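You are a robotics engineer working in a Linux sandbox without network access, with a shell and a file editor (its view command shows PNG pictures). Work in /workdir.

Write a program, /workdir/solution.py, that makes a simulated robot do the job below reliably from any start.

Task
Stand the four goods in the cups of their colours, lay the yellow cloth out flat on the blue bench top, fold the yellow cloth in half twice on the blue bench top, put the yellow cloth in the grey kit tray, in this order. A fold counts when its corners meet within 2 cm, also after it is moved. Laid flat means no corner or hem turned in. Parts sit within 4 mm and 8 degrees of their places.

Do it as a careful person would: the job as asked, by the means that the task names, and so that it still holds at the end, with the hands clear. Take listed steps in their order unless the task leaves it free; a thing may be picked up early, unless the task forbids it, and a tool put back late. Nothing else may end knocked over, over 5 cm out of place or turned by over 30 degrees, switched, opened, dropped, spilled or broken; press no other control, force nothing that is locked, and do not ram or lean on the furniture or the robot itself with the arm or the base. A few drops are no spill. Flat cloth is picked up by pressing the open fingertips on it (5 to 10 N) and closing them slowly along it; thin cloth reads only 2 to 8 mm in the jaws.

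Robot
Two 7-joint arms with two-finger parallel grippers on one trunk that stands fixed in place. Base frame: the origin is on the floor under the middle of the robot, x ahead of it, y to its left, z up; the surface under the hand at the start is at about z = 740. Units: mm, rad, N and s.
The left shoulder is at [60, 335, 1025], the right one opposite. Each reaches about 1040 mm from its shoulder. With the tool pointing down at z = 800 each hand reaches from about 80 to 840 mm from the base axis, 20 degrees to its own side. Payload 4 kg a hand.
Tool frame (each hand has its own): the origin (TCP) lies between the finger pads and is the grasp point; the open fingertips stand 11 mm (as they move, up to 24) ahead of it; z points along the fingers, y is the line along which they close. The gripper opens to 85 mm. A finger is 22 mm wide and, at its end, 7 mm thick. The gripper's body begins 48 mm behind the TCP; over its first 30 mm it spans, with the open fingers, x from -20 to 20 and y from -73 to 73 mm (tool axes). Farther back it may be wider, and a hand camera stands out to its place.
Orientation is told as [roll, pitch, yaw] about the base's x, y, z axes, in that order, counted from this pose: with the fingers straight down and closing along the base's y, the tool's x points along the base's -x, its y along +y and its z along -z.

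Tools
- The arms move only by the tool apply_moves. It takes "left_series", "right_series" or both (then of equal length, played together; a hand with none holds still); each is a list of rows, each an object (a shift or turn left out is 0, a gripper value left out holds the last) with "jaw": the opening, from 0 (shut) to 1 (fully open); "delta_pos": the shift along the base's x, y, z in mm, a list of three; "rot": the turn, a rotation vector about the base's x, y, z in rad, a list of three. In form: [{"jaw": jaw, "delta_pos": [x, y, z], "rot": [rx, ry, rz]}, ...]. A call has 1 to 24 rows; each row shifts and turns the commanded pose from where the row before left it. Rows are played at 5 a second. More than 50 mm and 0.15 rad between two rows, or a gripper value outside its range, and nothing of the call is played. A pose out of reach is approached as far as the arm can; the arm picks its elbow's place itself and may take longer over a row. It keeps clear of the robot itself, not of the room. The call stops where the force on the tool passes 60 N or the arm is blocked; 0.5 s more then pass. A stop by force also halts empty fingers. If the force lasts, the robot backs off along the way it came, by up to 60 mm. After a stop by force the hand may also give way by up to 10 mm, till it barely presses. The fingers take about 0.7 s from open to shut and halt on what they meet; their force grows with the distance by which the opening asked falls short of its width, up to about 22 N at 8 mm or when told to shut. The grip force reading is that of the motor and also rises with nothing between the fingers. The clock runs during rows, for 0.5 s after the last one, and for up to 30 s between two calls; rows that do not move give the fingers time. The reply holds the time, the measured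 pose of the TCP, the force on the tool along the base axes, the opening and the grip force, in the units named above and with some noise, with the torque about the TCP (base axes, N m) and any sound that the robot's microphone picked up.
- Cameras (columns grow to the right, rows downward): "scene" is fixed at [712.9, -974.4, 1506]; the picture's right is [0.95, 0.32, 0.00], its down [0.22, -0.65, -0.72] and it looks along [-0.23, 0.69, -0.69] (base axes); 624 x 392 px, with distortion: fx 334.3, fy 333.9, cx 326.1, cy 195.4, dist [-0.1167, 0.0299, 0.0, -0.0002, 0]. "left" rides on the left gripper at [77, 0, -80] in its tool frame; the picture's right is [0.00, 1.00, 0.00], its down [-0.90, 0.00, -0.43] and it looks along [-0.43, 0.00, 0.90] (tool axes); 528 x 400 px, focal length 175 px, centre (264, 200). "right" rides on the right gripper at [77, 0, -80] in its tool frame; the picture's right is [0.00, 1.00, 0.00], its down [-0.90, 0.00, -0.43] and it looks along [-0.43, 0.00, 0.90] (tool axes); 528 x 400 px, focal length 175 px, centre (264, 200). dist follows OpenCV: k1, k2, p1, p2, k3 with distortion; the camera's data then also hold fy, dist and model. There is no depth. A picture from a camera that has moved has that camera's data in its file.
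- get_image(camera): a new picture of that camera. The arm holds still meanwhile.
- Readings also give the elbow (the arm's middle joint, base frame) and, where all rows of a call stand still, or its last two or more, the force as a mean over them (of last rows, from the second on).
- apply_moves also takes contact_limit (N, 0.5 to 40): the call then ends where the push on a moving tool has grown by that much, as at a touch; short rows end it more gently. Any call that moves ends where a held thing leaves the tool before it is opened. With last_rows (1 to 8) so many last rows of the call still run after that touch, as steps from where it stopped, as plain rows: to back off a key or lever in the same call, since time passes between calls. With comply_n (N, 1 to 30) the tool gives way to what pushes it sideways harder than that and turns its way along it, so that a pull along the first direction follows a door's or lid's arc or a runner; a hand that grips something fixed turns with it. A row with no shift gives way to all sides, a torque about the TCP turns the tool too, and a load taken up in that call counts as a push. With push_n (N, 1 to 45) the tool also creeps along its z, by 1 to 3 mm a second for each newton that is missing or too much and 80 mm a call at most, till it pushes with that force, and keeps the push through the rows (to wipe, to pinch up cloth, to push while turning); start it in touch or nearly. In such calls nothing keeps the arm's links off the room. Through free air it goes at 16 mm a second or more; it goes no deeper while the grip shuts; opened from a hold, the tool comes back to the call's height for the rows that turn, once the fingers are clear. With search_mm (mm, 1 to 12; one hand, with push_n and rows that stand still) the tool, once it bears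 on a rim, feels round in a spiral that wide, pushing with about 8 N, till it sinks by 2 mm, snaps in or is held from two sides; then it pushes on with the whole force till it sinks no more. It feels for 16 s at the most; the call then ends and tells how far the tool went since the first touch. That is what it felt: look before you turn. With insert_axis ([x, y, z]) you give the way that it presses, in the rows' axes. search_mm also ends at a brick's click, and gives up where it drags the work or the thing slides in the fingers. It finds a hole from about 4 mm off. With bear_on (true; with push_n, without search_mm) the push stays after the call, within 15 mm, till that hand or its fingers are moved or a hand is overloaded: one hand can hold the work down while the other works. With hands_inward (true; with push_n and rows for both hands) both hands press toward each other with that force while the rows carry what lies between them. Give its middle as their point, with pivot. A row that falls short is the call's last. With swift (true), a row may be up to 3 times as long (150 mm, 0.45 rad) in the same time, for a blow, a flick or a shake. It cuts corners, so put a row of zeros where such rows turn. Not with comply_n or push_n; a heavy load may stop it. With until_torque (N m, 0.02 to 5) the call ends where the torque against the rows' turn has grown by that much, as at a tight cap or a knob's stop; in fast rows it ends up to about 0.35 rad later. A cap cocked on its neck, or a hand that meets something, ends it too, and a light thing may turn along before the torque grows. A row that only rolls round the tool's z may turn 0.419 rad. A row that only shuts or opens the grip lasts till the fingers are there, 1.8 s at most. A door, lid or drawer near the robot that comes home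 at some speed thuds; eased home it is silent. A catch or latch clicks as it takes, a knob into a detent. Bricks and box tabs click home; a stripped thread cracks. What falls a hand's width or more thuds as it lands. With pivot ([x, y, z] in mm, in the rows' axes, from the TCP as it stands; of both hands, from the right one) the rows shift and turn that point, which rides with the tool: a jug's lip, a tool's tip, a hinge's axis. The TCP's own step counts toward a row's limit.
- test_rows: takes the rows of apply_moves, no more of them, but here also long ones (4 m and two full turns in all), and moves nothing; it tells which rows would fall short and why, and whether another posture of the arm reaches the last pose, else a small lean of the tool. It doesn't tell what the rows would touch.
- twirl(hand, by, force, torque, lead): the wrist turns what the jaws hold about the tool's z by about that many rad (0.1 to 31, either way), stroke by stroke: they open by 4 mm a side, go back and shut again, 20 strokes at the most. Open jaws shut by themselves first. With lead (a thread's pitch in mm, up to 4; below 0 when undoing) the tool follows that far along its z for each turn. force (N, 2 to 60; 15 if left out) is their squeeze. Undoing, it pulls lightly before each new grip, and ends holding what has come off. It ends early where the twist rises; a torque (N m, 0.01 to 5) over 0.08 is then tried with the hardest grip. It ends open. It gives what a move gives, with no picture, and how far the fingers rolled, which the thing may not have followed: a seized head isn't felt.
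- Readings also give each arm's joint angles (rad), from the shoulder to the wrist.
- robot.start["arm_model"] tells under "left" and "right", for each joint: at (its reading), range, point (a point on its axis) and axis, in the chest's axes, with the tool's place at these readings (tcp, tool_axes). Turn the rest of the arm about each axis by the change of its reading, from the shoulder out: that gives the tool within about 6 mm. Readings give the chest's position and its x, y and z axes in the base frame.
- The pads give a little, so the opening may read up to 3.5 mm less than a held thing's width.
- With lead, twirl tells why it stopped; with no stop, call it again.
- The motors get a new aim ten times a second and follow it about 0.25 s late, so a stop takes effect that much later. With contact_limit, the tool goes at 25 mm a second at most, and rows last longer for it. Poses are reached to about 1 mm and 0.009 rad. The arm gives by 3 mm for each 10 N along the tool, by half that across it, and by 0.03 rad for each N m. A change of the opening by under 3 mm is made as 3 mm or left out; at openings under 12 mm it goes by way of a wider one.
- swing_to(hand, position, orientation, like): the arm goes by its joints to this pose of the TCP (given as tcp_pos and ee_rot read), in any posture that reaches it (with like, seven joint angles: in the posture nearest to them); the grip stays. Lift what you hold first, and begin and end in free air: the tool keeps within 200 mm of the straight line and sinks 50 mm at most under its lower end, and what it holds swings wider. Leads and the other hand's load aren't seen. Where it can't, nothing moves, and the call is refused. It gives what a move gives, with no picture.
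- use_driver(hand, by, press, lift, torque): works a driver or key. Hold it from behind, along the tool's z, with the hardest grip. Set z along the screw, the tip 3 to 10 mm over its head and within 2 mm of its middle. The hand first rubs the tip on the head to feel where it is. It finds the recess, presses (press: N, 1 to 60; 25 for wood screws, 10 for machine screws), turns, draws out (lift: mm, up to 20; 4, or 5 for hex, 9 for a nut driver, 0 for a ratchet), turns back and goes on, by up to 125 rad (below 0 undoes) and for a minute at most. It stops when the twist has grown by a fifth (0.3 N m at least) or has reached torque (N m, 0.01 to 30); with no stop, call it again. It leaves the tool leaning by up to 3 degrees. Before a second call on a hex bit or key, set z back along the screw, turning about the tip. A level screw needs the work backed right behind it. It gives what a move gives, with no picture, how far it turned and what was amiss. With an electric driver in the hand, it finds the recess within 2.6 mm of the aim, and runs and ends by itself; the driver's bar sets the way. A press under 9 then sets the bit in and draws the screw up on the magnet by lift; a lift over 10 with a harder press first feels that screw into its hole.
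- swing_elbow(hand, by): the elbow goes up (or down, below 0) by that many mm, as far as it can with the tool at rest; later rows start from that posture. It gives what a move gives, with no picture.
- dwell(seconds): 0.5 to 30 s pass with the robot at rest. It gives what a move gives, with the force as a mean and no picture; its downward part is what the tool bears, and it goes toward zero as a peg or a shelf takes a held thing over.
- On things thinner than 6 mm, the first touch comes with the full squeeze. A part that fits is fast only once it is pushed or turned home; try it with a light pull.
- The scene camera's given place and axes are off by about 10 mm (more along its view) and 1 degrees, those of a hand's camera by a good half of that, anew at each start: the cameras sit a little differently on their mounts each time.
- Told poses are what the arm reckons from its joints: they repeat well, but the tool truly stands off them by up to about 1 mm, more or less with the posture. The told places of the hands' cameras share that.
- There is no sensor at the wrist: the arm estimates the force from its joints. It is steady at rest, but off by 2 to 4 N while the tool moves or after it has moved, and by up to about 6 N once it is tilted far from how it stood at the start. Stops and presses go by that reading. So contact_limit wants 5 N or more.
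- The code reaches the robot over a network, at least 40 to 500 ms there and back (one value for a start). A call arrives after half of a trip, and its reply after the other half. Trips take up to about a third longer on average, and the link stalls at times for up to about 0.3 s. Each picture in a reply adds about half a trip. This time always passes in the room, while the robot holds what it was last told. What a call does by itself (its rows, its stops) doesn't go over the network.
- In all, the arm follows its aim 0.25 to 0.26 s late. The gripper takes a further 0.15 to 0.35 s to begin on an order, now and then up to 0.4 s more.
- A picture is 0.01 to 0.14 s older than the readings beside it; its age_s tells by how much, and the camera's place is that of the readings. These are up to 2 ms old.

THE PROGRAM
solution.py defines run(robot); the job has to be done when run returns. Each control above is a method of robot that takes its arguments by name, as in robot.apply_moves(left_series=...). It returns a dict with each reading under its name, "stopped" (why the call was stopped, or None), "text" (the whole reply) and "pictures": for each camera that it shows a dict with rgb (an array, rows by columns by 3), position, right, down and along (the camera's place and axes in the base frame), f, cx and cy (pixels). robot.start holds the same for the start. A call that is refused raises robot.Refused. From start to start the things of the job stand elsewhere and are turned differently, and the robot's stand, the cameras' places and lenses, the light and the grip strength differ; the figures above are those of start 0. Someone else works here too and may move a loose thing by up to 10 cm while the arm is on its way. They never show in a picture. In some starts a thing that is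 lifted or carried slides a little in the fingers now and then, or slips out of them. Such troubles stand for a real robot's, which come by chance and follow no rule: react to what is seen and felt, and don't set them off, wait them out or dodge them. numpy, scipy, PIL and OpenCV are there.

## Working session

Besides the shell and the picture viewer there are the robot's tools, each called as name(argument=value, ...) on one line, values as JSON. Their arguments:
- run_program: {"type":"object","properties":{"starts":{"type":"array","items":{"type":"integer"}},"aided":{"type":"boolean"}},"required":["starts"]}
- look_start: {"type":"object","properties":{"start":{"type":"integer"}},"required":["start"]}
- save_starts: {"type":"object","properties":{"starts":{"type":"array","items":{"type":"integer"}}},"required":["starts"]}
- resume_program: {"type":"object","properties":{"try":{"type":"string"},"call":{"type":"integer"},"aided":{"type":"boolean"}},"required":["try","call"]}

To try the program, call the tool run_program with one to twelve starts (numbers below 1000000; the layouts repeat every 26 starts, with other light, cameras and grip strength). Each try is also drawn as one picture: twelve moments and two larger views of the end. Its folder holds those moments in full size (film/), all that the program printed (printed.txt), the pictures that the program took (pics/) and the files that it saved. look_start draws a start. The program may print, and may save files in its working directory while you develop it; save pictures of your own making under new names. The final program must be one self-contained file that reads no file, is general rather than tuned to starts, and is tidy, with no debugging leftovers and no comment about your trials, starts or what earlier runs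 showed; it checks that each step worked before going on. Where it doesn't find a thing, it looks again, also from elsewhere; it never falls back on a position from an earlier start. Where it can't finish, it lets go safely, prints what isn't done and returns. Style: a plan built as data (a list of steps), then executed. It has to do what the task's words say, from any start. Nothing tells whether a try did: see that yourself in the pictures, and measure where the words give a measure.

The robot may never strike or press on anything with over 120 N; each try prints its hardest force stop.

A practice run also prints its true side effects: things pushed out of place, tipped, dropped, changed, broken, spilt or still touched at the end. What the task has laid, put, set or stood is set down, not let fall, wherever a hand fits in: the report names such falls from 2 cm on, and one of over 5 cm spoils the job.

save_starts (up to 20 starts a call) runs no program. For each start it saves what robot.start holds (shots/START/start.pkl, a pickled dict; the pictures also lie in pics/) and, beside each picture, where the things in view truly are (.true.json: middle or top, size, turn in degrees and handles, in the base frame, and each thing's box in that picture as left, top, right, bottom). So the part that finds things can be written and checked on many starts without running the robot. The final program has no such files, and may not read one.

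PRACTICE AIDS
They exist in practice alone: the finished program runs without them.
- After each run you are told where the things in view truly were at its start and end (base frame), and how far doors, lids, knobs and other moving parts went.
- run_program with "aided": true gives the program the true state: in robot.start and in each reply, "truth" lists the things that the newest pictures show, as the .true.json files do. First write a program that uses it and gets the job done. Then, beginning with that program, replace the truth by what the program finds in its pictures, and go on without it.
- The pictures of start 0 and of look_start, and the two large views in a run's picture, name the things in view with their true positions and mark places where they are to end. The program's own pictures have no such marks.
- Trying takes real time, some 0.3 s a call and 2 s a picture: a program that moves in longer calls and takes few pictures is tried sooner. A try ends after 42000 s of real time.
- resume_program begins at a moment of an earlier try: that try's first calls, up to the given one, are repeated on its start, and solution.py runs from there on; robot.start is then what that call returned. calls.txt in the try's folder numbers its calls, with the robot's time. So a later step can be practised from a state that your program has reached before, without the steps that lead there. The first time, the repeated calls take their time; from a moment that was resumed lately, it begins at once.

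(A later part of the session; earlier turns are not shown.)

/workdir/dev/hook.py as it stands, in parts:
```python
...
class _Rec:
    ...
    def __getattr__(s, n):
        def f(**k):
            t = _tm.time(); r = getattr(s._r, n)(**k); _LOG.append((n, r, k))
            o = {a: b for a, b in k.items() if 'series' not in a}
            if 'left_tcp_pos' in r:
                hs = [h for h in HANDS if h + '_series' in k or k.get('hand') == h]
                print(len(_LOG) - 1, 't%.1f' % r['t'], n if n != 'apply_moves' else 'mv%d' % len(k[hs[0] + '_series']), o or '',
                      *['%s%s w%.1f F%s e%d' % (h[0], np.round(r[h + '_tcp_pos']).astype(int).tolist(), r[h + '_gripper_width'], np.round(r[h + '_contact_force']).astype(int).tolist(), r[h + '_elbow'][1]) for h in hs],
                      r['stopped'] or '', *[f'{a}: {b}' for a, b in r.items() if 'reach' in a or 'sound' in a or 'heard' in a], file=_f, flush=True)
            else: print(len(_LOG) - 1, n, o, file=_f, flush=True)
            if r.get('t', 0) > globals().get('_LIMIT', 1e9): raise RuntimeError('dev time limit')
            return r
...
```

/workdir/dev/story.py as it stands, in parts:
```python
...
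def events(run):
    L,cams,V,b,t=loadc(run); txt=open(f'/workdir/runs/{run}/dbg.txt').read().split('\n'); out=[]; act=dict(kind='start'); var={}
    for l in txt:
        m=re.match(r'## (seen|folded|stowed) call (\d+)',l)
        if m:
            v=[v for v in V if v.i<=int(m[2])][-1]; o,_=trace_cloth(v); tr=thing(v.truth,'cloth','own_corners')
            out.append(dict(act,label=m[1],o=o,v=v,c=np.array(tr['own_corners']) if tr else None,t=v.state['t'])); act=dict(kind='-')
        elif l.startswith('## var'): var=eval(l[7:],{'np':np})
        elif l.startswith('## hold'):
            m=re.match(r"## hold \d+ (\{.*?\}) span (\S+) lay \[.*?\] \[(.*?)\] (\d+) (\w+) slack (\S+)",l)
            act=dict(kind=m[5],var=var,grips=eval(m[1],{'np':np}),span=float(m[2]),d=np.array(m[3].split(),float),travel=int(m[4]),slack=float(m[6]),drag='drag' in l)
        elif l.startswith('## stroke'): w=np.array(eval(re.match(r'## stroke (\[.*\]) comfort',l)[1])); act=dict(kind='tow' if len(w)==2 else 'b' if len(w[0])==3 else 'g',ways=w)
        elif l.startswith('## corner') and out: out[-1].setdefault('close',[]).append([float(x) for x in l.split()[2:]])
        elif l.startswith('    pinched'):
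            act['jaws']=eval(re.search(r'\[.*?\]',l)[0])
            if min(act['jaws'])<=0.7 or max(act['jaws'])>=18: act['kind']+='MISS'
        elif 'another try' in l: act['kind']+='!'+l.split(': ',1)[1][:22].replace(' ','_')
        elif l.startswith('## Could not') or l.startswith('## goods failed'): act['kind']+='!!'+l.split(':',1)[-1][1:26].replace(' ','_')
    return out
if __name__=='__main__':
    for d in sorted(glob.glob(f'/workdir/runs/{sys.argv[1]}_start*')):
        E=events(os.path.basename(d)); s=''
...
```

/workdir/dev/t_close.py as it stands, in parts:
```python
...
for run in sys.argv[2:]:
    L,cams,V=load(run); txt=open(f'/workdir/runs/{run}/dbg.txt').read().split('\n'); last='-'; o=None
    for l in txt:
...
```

run_program(starts=[117,118,119,120,121,122,123,124,125,126,127,140], aided=true)

```text
start 117: the program ran to its end; ended at 1603 s after 681 calls; force stops 0; side effects: none; picture: runs/079_start117/film.png
truly, at the start (base frame, mm): teal spray bottle middle [686.0, -132.0, 794.0], turned 143.0 degrees; orange keyboard brush middle [529.0, -163.0, 779.0], turned -151.0 degrees; red air blower middle [427.0, -151.0, 796.0], turned 132.0 degrees; purple swab tube middle [617.0, -141.0, 786.0], turned 125.0 degrees; yellow cloth middle [583.0, 131.0, 760.0], its own corners [[540.0, 103.0, 741.0], [613.0, 41.0, 741.0], [538.0, 77.0, 781.0], [644.0, 225.0, 744.0]], 21% lying open; blue bench top top [655.0, -55.0, 740.0], turned -90.0 degrees; grey kit tray top [529.0, -345.0, 744.0], turned -90.0 degrees; grey kit tray middle [565.0, -345.0, 755.0], turned -90.0 degrees
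truly, at the end (base frame, mm): teal spray bottle middle [671.0, -265.0, 798.0], turned 131.0 degrees; orange keyboard brush middle [672.0, -315.0, 783.0], turned -169.0 degrees; red air blower middle [673.0, -367.0, 800.0], turned -98.0 degrees; purple swab tube middle [672.0, -426.0, 790.0], turned 64.0 degrees; yellow cloth middle [475.0, 55.0, 749.0], its own corners [[405.0, -101.0, 750.0], [536.0, -7.0, 742.0], [512.0, 267.0, 765.0], [536.0, -2.0, 757.0]], 39% lying open; blue bench top top [655.0, -55.0, 740.0], turned -90.0 degrees; grey kit tray top [530.0, -345.0, 744.0], turned -90.0 degrees; grey kit tray middle [566.0, -345.0, 755.0], turned -90.0 degrees
CRASH

start 118: the program ran to its end; ended at 1601 s after 704 calls; force stops 0; side effects: none; picture: runs/079_start118/film.png
truly, at the start (base frame, mm): teal spray bottle middle [811.0, -53.0, 794.0], turned 133.0 degrees; orange keyboard brush middle [524.0, -102.0, 779.0], turned 43.0 degrees; red air blower middle [426.0, 30.0, 796.0], turned -60.0 degrees; purple swab tube middle [660.0, -46.0, 786.0], turned 167.0 degrees; yellow cloth middle [527.0, 192.0, 759.0], its own corners [[497.0, 177.0, 741.0], [581.0, 122.0, 741.0], [487.0, 145.0, 772.0], [559.0, 321.0, 744.0]], 22% lying open; blue bench top top [655.0, -5.0, 740.0], turned -90.0 degrees; grey kit tray top [529.0, -295.0, 744.0], turned -90.0 degrees; grey kit tray middle [565.0, -295.0, 755.0], turned -90.0 degrees
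truly, at the end (base frame, mm): teal spray bottle middle [675.0, -216.0, 798.0], turned -13.0 degrees; orange keyboard brush middle [674.0, -266.0, 783.0], turned 25.0 degrees; red air blower middle [678.0, -320.0, 800.0], turned -91.0 degrees; purple swab tube middle [677.0, -376.0, 790.0], turned 139.0 degrees; yellow cloth middle [499.0, 155.0, 748.0], its own corners [[531.0, -36.0, 742.0], [366.0, 126.0, 741.0], [454.0, 366.0, 747.0], [491.0, 93.0, 743.0]], 50% lying open; blue bench top top [655.0, -5.0, 740.0], turned -90.0 degrees; grey kit tray top [534.0, -298.0, 744.0], turned -89.0 degrees; grey kit tray middle [570.0, -297.0, 755.0], turned -89.0 degrees
CRASH

start 119: the program ran to its end; ended at 1156 s after 535 calls; force stops 0; side effects: none; picture: runs/079_start119/film.png
truly, at the start (base frame, mm): teal spray bottle middle [746.0, -191.0, 794.0], turned 146.0 degrees; orange keyboard brush middle [544.0, -49.0, 779.0], turned 50.0 degrees; red air blower middle [670.0, -112.0, 796.0], turned 5.0 degrees; purple swab tube middle [431.0, -112.0, 786.0], turned -174.0 degrees; yellow cloth middle [556.0, 253.0, 764.0], its own corners [[506.0, 234.0, 742.0], [565.0, 178.0, 741.0], [491.0, 220.0, 760.0], [631.0, 355.0, 741.0]], 20% lying open; blue bench top top [605.0, -5.0, 740.0], turned -90.0 degrees; grey kit tray top [479.0, -295.0, 744.0], turned -90.0 degrees; grey kit tray middle [515.0, -295.0, 755.0], turned -90.0 degrees
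truly, at the end (base frame, mm): teal spray bottle middle [621.0, -218.0, 798.0], turned -14.0 degrees; orange keyboard brush middle [621.0, -266.0, 783.0], turned 26.0 degrees; red air blower middle [622.0, -321.0, 800.0], turned -3.0 degrees; purple swab tube middle [622.0, -377.0, 790.0], turned 151.0 degrees; yellow cloth middle [464.0, 140.0, 743.0], its own corners [[605.0, 37.0, 746.0], [297.0, 105.0, 738.0], [296.0, 104.0, 739.0], [598.0, 36.0, 752.0]], 48% lying open; blue bench top top [605.0, -5.0, 740.0], turned -90.0 degrees; grey kit tray top [479.0, -295.0, 744.0], turned -90.0 degrees; grey kit tray middle [515.0, -295.0, 755.0], turned -90.0 degrees; red scrap tray middle [585.0, -770.0, 754.0], turned -90.0 degrees

start 120: the program ran to its end; ended at 1321 s after 641 calls; force stops 0; side effects: none; picture: runs/079_start120/film.png
truly, at the start (base frame, mm): teal spray bottle middle [603.0, -130.0, 794.0], turned 12.0 degrees; orange keyboard brush middle [453.0, -68.0, 779.0], turned 108.0 degrees; red air blower middle [515.0, -25.0, 796.0], turned 63.0 degrees; purple swab tube middle [290.0, -95.0, 786.0], turned -126.0 degrees; yellow cloth middle [408.0, 183.0, 764.0], its own corners [[361.0, 175.0, 741.0], [419.0, 99.0, 741.0], [348.0, 143.0, 758.0], [491.0, 298.0, 742.0]], 21% lying open; blue bench top top [505.0, -5.0, 740.0], turned -90.0 degrees; grey kit tray top [379.0, -295.0, 744.0], turned -90.0 degrees; grey kit tray middle [415.0, -295.0, 755.0], turned -90.0 degrees
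truly, at the end (base frame, mm): teal spray bottle middle [522.0, -216.0, 798.0], turned 6.0 degrees; orange keyboard brush middle [522.0, -266.0, 783.0], turned 48.0 degrees; red air blower middle [521.0, -320.0, 800.0], turned 42.0 degrees; purple swab tube middle [522.0, -376.0, 790.0], turned -178.0 degrees; yellow cloth middle [376.0, -296.0, 749.0], its own corners [[289.0, -357.0, 755.0], [298.0, -368.0, 745.0], [299.0, -364.0, 748.0], [291.0, -351.0, 745.0]], 26% lying open; blue bench top top [505.0, -5.0, 740.0], turned -90.0 degrees; grey kit tray top [379.0, -295.0, 744.0], turned -90.0 degrees; grey kit tray middle [415.0, -295.0, 755.0], turned -90.0 degrees; red scrap tray middle [485.0, -770.0, 754.0], turned -90.0 degrees

start 121: the program ran to its end; ended at 1601 s after 703 calls; force stops 0; side effects: none; picture: runs/079_start121/film.png
truly, at the start (base frame, mm): teal spray bottle middle [418.0, -161.0, 794.0], turned -56.0 degrees; orange keyboard brush middle [799.0, -159.0, 779.0], turned -144.0 degrees; red air blower middle [596.0, -70.0, 796.0], turned -103.0 degrees; purple swab tube middle [596.0, -175.0, 786.0], turned -103.0 degrees; yellow cloth middle [515.0, 73.0, 765.0], its own corners [[482.0, 45.0, 741.0], [582.0, 7.0, 741.0], [504.0, -13.0, 742.0], [533.0, 178.0, 742.0]], 18% lying open; blue bench top top [605.0, -55.0, 740.0], turned -90.0 degrees; grey kit tray top [479.0, -345.0, 744.0], turned -90.0 degrees; grey kit tray middle [515.0, -345.0, 755.0], turned -90.0 degrees
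truly, at the end (base frame, mm): teal spray bottle middle [622.0, -266.0, 798.0], turned -74.0 degrees; orange keyboard brush middle [622.0, -317.0, 783.0], turned 135.0 degrees; red air blower middle [621.0, -370.0, 800.0], turned 67.0 degrees; purple swab tube middle [621.0, -426.0, 790.0], turned -129.0 degrees; yellow cloth middle [585.0, 18.0, 743.0], its own corners [[718.0, -158.0, 741.0], [743.0, 146.0, 753.0], [467.0, 189.0, 741.0], [430.0, -112.0, 741.0]], 95% lying open; blue bench top top [605.0, -55.0, 740.0], turned -90.0 degrees; grey kit tray top [479.0, -345.0, 744.0], turned -90.0 degrees; grey kit tray middle [515.0, -345.0, 755.0], turned -90.0 degrees; red scrap tray middle [585.0, -820.0, 754.0], turned -90.0 degrees
CRASH

start 122: the program ran to its end; ended at 781 s after 374 calls; force stops 0; side effects: none; picture: runs/079_start122/film.png
truly, at the start (base frame, mm): teal spray bottle middle [466.0, 0.0, 794.0], turned 38.0 degrees; orange keyboard brush middle [671.0, -139.0, 779.0], turned 75.0 degrees; red air blower middle [301.0, -126.0, 796.0], turned 85.0 degrees; purple swab tube middle [510.0, -88.0, 786.0], turned -134.0 degrees; yellow cloth middle [399.0, 237.0, 761.0], its own corners [[362.0, 213.0, 741.0], [437.0, 145.0, 741.0], [374.0, 153.0, 741.0], [444.0, 344.0, 743.0]], 22% lying open; blue bench top top [505.0, -5.0, 740.0], turned -90.0 degrees; grey kit tray top [379.0, -295.0, 744.0], turned -90.0 degrees; grey kit tray middle [415.0, -295.0, 755.0], turned -90.0 degrees
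truly, at the end (base frame, mm): teal spray bottle middle [521.0, -217.0, 798.0], turned 13.0 degrees; orange keyboard brush middle [521.0, -266.0, 783.0], turned 65.0 degrees; red air blower middle [521.0, -320.0, 800.0], turned 59.0 degrees; purple swab tube middle [522.0, -376.0, 790.0], turned 168.0 degrees; yellow cloth middle [380.0, -296.0, 750.0], its own corners [[292.0, -369.0, 745.0], [301.0, -348.0, 753.0], [300.0, -359.0, 750.0], [295.0, -366.0, 753.0]], 27% lying open; blue bench top top [505.0, -5.0, 740.0], turned -90.0 degrees; grey kit tray top [379.0, -295.0, 744.0], turned -90.0 degrees; grey kit tray middle [415.0, -295.0, 755.0], turned -90.0 degrees; red scrap tray middle [485.0, -770.0, 754.0], turned -90.0 degrees

start 123: the program ran to its end; ended at 1608 s after 679 calls; force stops 0; side effects: ck cloth is still touched; picture: runs/079_start123/film.png
truly, at the start (base frame, mm): teal spray bottle middle [709.0, -114.0, 794.0], turned 84.0 degrees; orange keyboard brush middle [563.0, -12.0, 779.0], turned -163.0 degrees; red air blower middle [535.0, -173.0, 796.0], turned -98.0 degrees; purple swab tube middle [653.0, -39.0, 786.0], turned 87.0 degrees; yellow cloth middle [686.0, 120.0, 763.0], its own corners [[638.0, 102.0, 741.0], [715.0, 33.0, 741.0], [650.0, 37.0, 754.0], [720.0, 251.0, 741.0]], 22% lying open; blue bench top top [705.0, -55.0, 740.0], turned -90.0 degrees; grey kit tray top [579.0, -345.0, 744.0], turned -90.0 degrees; grey kit tray middle [615.0, -345.0, 755.0], turned -90.0 degrees
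truly, at the end (base frame, mm): teal spray bottle middle [722.0, -267.0, 798.0], turned 71.0 degrees; orange keyboard brush middle [721.0, -316.0, 783.0], turned 166.0 degrees; red air blower middle [721.0, -369.0, 800.0], turned -121.0 degrees; purple swab tube middle [721.0, -426.0, 790.0], turned 53.0 degrees; yellow cloth middle [605.0, 8.0, 743.0], its own corners [[746.0, 165.0, 742.0], [462.0, 160.0, 741.0], [465.0, -152.0, 745.0], [752.0, -147.0, 741.0]], 90% lying open; blue bench top top [705.0, -55.0, 740.0], turned -90.0 degrees; grey kit tray top [579.0, -345.0, 744.0], turned -90.0 degrees; grey kit tray middle [615.0, -345.0, 755.0], turned -90.0 degrees
CRASH

start 124: the program ran to its end; ended at 1038 s after 481 calls; force stops 0; side effects: none; picture: runs/079_start124/film.png
truly, at the start (base frame, mm): teal spray bottle middle [552.0, -98.0, 794.0], turned 58.0 degrees; orange keyboard brush middle [649.0, -198.0, 779.0], turned 40.0 degrees; red air blower middle [716.0, -110.0, 796.0], turned -22.0 degrees; purple swab tube middle [446.0, -132.0, 786.0], turned 47.0 degrees; yellow cloth middle [496.0, 139.0, 764.0], its own corners [[451.0, 137.0, 741.0], [500.0, 55.0, 741.0], [439.0, 90.0, 762.0], [564.0, 252.0, 742.0]], 21% lying open; blue bench top top [605.0, -55.0, 740.0], turned -90.0 degrees; grey kit tray top [479.0, -345.0, 744.0], turned -90.0 degrees; grey kit tray middle [515.0, -345.0, 755.0], turned -90.0 degrees
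truly, at the end (base frame, mm): teal spray bottle middle [621.0, -267.0, 798.0], turned 39.0 degrees; orange keyboard brush middle [621.0, -317.0, 783.0], turned 29.0 degrees; red air blower middle [621.0, -370.0, 800.0], turned 178.0 degrees; purple swab tube middle [622.0, -427.0, 790.0], turned 10.0 degrees; yellow cloth middle [475.0, -337.0, 749.0], its own corners [[396.0, -417.0, 756.0], [401.0, -399.0, 755.0], [398.0, -400.0, 757.0], [405.0, -408.0, 745.0]], 27% lying open; blue bench top top [605.0, -55.0, 740.0], turned -90.0 degrees; grey kit tray top [479.0, -345.0, 744.0], turned -90.0 degrees; grey kit tray middle [515.0, -345.0, 755.0], turned -90.0 degrees; red scrap tray middle [585.0, -820.0, 754.0], turned -90.0 degrees

start 125: the program ran to its end; ended at 1602 s after 742 calls; force stops 0; side effects: ck cloth is still touched; picture: runs/079_start125/film.png
truly, at the start (base frame, mm): teal spray bottle middle [700.0, -122.0, 794.0], turned 147.0 degrees; orange keyboard brush middle [503.0, 16.0, 779.0], turned -103.0 degrees; red air blower middle [689.0, 27.0, 796.0], turned -130.0 degrees; purple swab tube middle [636.0, -126.0, 786.0], turned -168.0 degrees; yellow cloth middle [602.0, 119.0, 762.0], its own corners [[570.0, 89.0, 741.0], [669.0, 56.0, 741.0], [557.0, 54.0, 767.0], [622.0, 254.0, 741.0]], 20% lying open; blue bench top top [705.0, -5.0, 740.0], turned -90.0 degrees; grey kit tray top [579.0, -295.0, 744.0], turned -90.0 degrees; grey kit tray middle [615.0, -295.0, 755.0], turned -90.0 degrees
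truly, at the end (base frame, mm): teal spray bottle middle [721.0, -216.0, 798.0], turned 140.0 degrees; orange keyboard brush middle [722.0, -267.0, 783.0], turned -135.0 degrees; red air blower middle [721.0, -320.0, 800.0], turned 167.0 degrees; purple swab tube middle [722.0, -376.0, 790.0], turned 134.0 degrees; yellow cloth middle [710.0, -189.0, 930.0], its own corners [[680.0, -202.0, 1026.0], [674.0, -199.0, 1011.0], [677.0, -202.0, 1019.0], [678.0, -200.0, 1014.0]], 10% lying open; blue bench top top [705.0, -5.0, 740.0], turned -90.0 degrees; grey kit tray top [579.0, -295.0, 744.0], turned -90.0 degrees; grey kit tray middle [615.0, -295.0, 755.0], turned -90.0 degrees
CRASH

start 126: the program ran to its end; ended at 1600 s after 692 calls; force stops 0; side effects: ck cloth is still touched; picture: runs/079_start126/film.png
truly, at the start (base frame, mm): teal spray bottle middle [812.0, -75.0, 794.0], turned -102.0 degrees; orange keyboard brush middle [613.0, 81.0, 779.0], turned 65.0 degrees; red air blower middle [604.0, -71.0, 796.0], turned 44.0 degrees; purple swab tube middle [517.0, 5.0, 786.0], turned -179.0 degrees; yellow cloth middle [572.0, 257.0, 760.0], its own corners [[529.0, 252.0, 741.0], [616.0, 208.0, 741.0], [641.0, 169.0, 781.0], [604.0, 389.0, 743.0]], 26% lying open; blue bench top top [655.0, 45.0, 740.0], turned -90.0 degrees; grey kit tray top [529.0, -245.0, 744.0], turned -90.0 degrees; grey kit tray middle [565.0, -245.0, 755.0], turned -90.0 degrees
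truly, at the end (base frame, mm): teal spray bottle middle [671.0, -166.0, 798.0], turned -82.0 degrees; orange keyboard brush middle [672.0, -216.0, 783.0], turned 38.0 degrees; red air blower middle [672.0, -269.0, 800.0], turned -102.0 degrees; purple swab tube middle [671.0, -327.0, 790.0], turned 133.0 degrees; yellow cloth middle [550.0, 78.0, 742.0], its own corners [[400.0, -85.0, 747.0], [706.0, -70.0, 741.0], [702.0, 232.0, 743.0], [400.0, 218.0, 741.0]], 97% lying open; blue bench top top [655.0, 45.0, 740.0], turned -90.0 degrees; grey kit tray top [529.0, -245.0, 744.0], turned -90.0 degrees; grey kit tray middle [565.0, -245.0, 755.0], turned -90.0 degrees; red scrap tray middle [635.0, -720.0, 754.0], turned -90.0 degrees
CRASH

start 127: the program ran to its end; ended at 1015 s after 513 calls; force stops 0; side effects: none; picture: runs/079_start127/film.png
truly, at the start (base frame, mm): teal spray bottle middle [598.0, -187.0, 794.0], turned 101.0 degrees; orange keyboard brush middle [448.0, 2.0, 779.0], turned -44.0 degrees; red air blower middle [463.0, -69.0, 796.0], turned 69.0 degrees; purple swab tube middle [518.0, 19.0, 786.0], turned -38.0 degrees; yellow cloth middle [469.0, 121.0, 763.0], its own corners [[434.0, 86.0, 741.0], [513.0, 37.0, 741.0], [440.0, 61.0, 777.0], [493.0, 231.0, 741.0]], 21% lying open; blue bench top top [505.0, -5.0, 740.0], turned -90.0 degrees; grey kit tray top [379.0, -295.0, 744.0], turned -90.0 degrees; grey kit tray middle [415.0, -295.0, 755.0], turned -90.0 degrees
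truly, at the end (base frame, mm): teal spray bottle middle [521.0, -216.0, 798.0], turned 100.0 degrees; orange keyboard brush middle [521.0, -264.0, 783.0], turned 3.0 degrees; red air blower middle [522.0, -319.0, 800.0], turned 49.0 degrees; purple swab tube middle [521.0, -377.0, 790.0], turned -81.0 degrees; yellow cloth middle [357.0, 241.0, 743.0], its own corners [[188.0, 208.0, 731.0], [494.0, 135.0, 741.0], [492.0, 133.0, 742.0], [193.0, 207.0, 737.0]], 49% lying open; blue bench top top [505.0, -5.0, 740.0], turned -90.0 degrees; grey kit tray top [379.0, -295.0, 744.0], turned -90.0 degrees; grey kit tray middle [415.0, -295.0, 755.0], turned -90.0 degrees; red scrap tray middle [485.0, -770.0, 754.0], turned -90.0 degrees

start 140: the program ran to its end; ended at 1603 s after 725 calls; force stops 0; side effects: ck cloth is still touched; picture: runs/079_start140/film.png
truly, at the start (base frame, mm): teal spray bottle middle [559.0, -45.0, 794.0], turned -119.0 degrees; orange keyboard brush middle [581.0, -260.0, 779.0], turned -64.0 degrees; red air blower middle [701.0, -128.0, 796.0], turned -79.0 degrees; purple swab tube middle [526.0, -177.0, 786.0], turned 121.0 degrees; yellow cloth middle [436.0, 216.0, 761.0], its own corners [[386.0, 187.0, 741.0], [467.0, 135.0, 741.0], [378.0, 168.0, 741.0], [481.0, 339.0, 741.0]], 22% lying open; blue bench top top [505.0, -5.0, 740.0], turned -90.0 degrees; grey kit tray top [362.0, -72.0, 744.0], turned -174.0 degrees; grey kit tray middle [366.0, -108.0, 755.0], turned -174.0 degrees
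truly, at the end (base frame, mm): teal spray bottle middle [456.0, -207.0, 798.0], turned -86.0 degrees; orange keyboard brush middle [407.0, -212.0, 783.0], turned -52.0 degrees; red air blower middle [352.0, -218.0, 800.0], turned 159.0 degrees; purple swab tube middle [297.0, -224.0, 790.0], turned 69.0 degrees; yellow cloth middle [626.0, -163.0, 1082.0], its own corners [[603.0, -150.0, 977.0], [615.0, -140.0, 957.0], [647.0, -111.0, 1002.0], [658.0, -103.0, 1022.0]], 11% lying open; blue bench top top [505.0, -5.0, 740.0], turned -90.0 degrees; red scrap tray middle [485.0, -770.0, 754.0], turned -90.0 degrees; grey kit tray middle [366.0, -109.0, 755.0], turned -174.0 degrees
CRASH
```

```bash
cd /workdir && cat > dev/fs.py <<'E'
# usage: fs.py NNN : the fold stages of each start, compactly
import sys,re,glob
for d in sorted(glob.glob(f'/workdir/runs/{sys.argv[1]}_start*')):
    s=''; t=0; n=0
    for l in open(d+'/dbg.txt'):
        m=re.match(r'(\d+) t(\d+)',l)
        if m: n,t=m[1],m[2]
        m=re.match(r'## (folded|turned|stowed) call (\d+) .*\]\] \[(.*?)\] open (\S+) top (\d+).* err (\d+)/(\d+)',l)
        if m:
            D=sorted(eval(m[3])); v='%d,%d'%tuple(D[:2]) if float(m[4])>0.38 else m[6]+'/'+m[7]
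            s+=f" {dict(folded='F',turned='t',stowed='S')[m[1]]}{m[2] if m[1]!='turned' else ''}[{v}]"
        m=re.match(r'## res taken .* jaws (\S+) (\S+)',l)
        if m: s+=' j%.1f'%float(m[1])
        if l.startswith('## Done: lay'): s+=f'\n    t{t} flat'
        if l.startswith('## Done: stand'): s+=f' goods t{t}'
        if l.startswith('## Done: check'): s+=f' END t{t}'
        if l.startswith('## Could not') or l.startswith('## goods failed'): s+=f" !{n}:"+l.split(': ',1)[-1].strip()[:38].replace('the ','')
        if 'Error' in l and 'dev time' not in l: s+=' '+l.strip()
    print(d.split('_start')[1],s)
E
python3 dev/fs.py 079
```

```text
117  goods t224
    t466 flat F252[10,12] t[10,13] t[11,12] t[9,12] t[8,12] !284:folds are uneven.
    t1133 flat F529[8,20] t[7,19] t[18,20] t[17,19] t[16,20] !558:folds are uneven.
118  goods t217
    t379 flat !209:fingers missed cloth.
    t434 flat F239[3,10] t[4,10] t[6,10] j2.4 F283[15/14] t[17/16] t[20/16] j2.8 S322[264/264] !321:cloth is not all in tray.
    t1331 flat F602[6,11] t[6,12] t[11,21] j2.4 F648[27/25] t[29/28] t[31/29] j1.6 S687[104,115] !686:cloth is not all in tray.
119  goods t220
    t915 flat !440:fingers missed cloth.
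    t982 flat F470[3,9] t[2,10] t[2,9] !491:fingers missed crease. !499:fingers missed crease. !507:fingers missed crease. !515:fingers missed crease. !523:fingers missed crease. !531:fingers missed crease.
120  goods t146
    t499 flat F279[7,7] t[7,8] t[7,22] j2.9 !308:stopped in row 15 (left hand): hel !335:folds are uneven.
    t1056 flat F533[4,15] t[4,15] t[5,16] t[5,19] t[5,18] j2.6 F599[20/19] t[16/15] t[18/16] j4.5 S638[18/18] END t1320
121  goods t183
    t530 flat F275[4,8] t[4,9] t[4,12] j2.9 !298:stopped in row 7 (left hand): held !308:folds are uneven.
    t880 flat !405:fingers missed cloth.
    t952 flat F444[17,26] t[15,28] t[17,27] j2.6 F493[70/69] !492:folds are uneven.
    t1367 flat F623[13,16] t[13,16] !633:folds are uneven.
122  goods t162
    t533 flat F277[11,17] t[11,13] t[12,14] j2.3 F331[19/13] t[18/12] t[21/9] j3.3 S371[24/23] END t780
123  goods t139
    t347 flat F211[3,8] t[3,7] t[3,8] j2.4 F260[13/9] t[14/11] t[15/11] j4.0 S303[15/15] !302:folds are uneven.
    t1588 flat
124  goods t180
    t421 flat F239[8,13] t[8,13] t[9,14] j2.6 !269:stopped in row 11 (left hand): hel !279:folds are uneven.
    t798 flat F387[5,10] t[6,10] t[6,10] j2.6 F435[17/17] t[17/16] t[28/16] j4.5 S478[19/19] END t1038
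125  goods t140
    t511 flat F266[7,8] t[7,7] t[8,8] t[8,12] j2.8 F320[17/16] t[18/16] t[19/16] j4.1 S363[18/18] !362:folds are uneven.
    t1417 flat F666[4,11] t[4,12] t[5,12] t[5,11] j2.4 F714[15/15] t[13/13] t[17/13] j4.1
126  goods t204
    t352 flat F197[6,10] t[7,10] t[9,12] j2.2 F243[18/17] t[17/17] t[17/16] j3.3 S285[14/13] !284:folds are uneven.
127  goods t130
    t776 flat !374:fingers missed cloth.
    t812 flat F397[2,4] t[2,5] t[2,6] !425:fingers missed crease. !437:fingers missed crease. t[2,7] t[3,7] !469:fingers missed crease. !481:fingers missed crease. !493:fingers missed crease. !505:fingers missed crease.
140  goods t383
    t744 flat F388[3,4] t[3,4] t[3,6] j2.3 F437[19/9] t[17/9] t[27/11] t[21/9] j2.8 S485[209/208] !484:cloth is not all in tray.
    t1281 flat F607[5,8] t[3,8] t[3,8] j2.3 F663[7/7] t[8/8] t[9/8] j3.7 S702[12/11] !701:folds are uneven.
```

```bash
cd /workdir; ls; wc -l src/*.py; nproc
```

```text
__pycache__
dev
exp
pics
runs
shots
solution.py
src
src_ctx10a
src_ctx11a
src_ctx12
src_ctx16
src_ctx18a
src_ctx5
src_ctx7a
src_ctx8a
src_ctx9a
start0
view
    74 src/10_head.py
   221 src/20_arms.py
   124 src/30_views.py
   186 src/40_scene.py
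   168 src/45_goods_seen.py
   203 src/50_job.py
   106 src/60_goods.py
   166 src/62_goods_plan.py
   229 src/64_goods_move.py
   143 src/70_cloth_seen.py
   280 src/72_cloth_hands.py
   157 src/73_smooth.py
   191 src/74_spread.py
   283 src/76_fold.py
    49 src/90_plan.py
  2580 total
2
```

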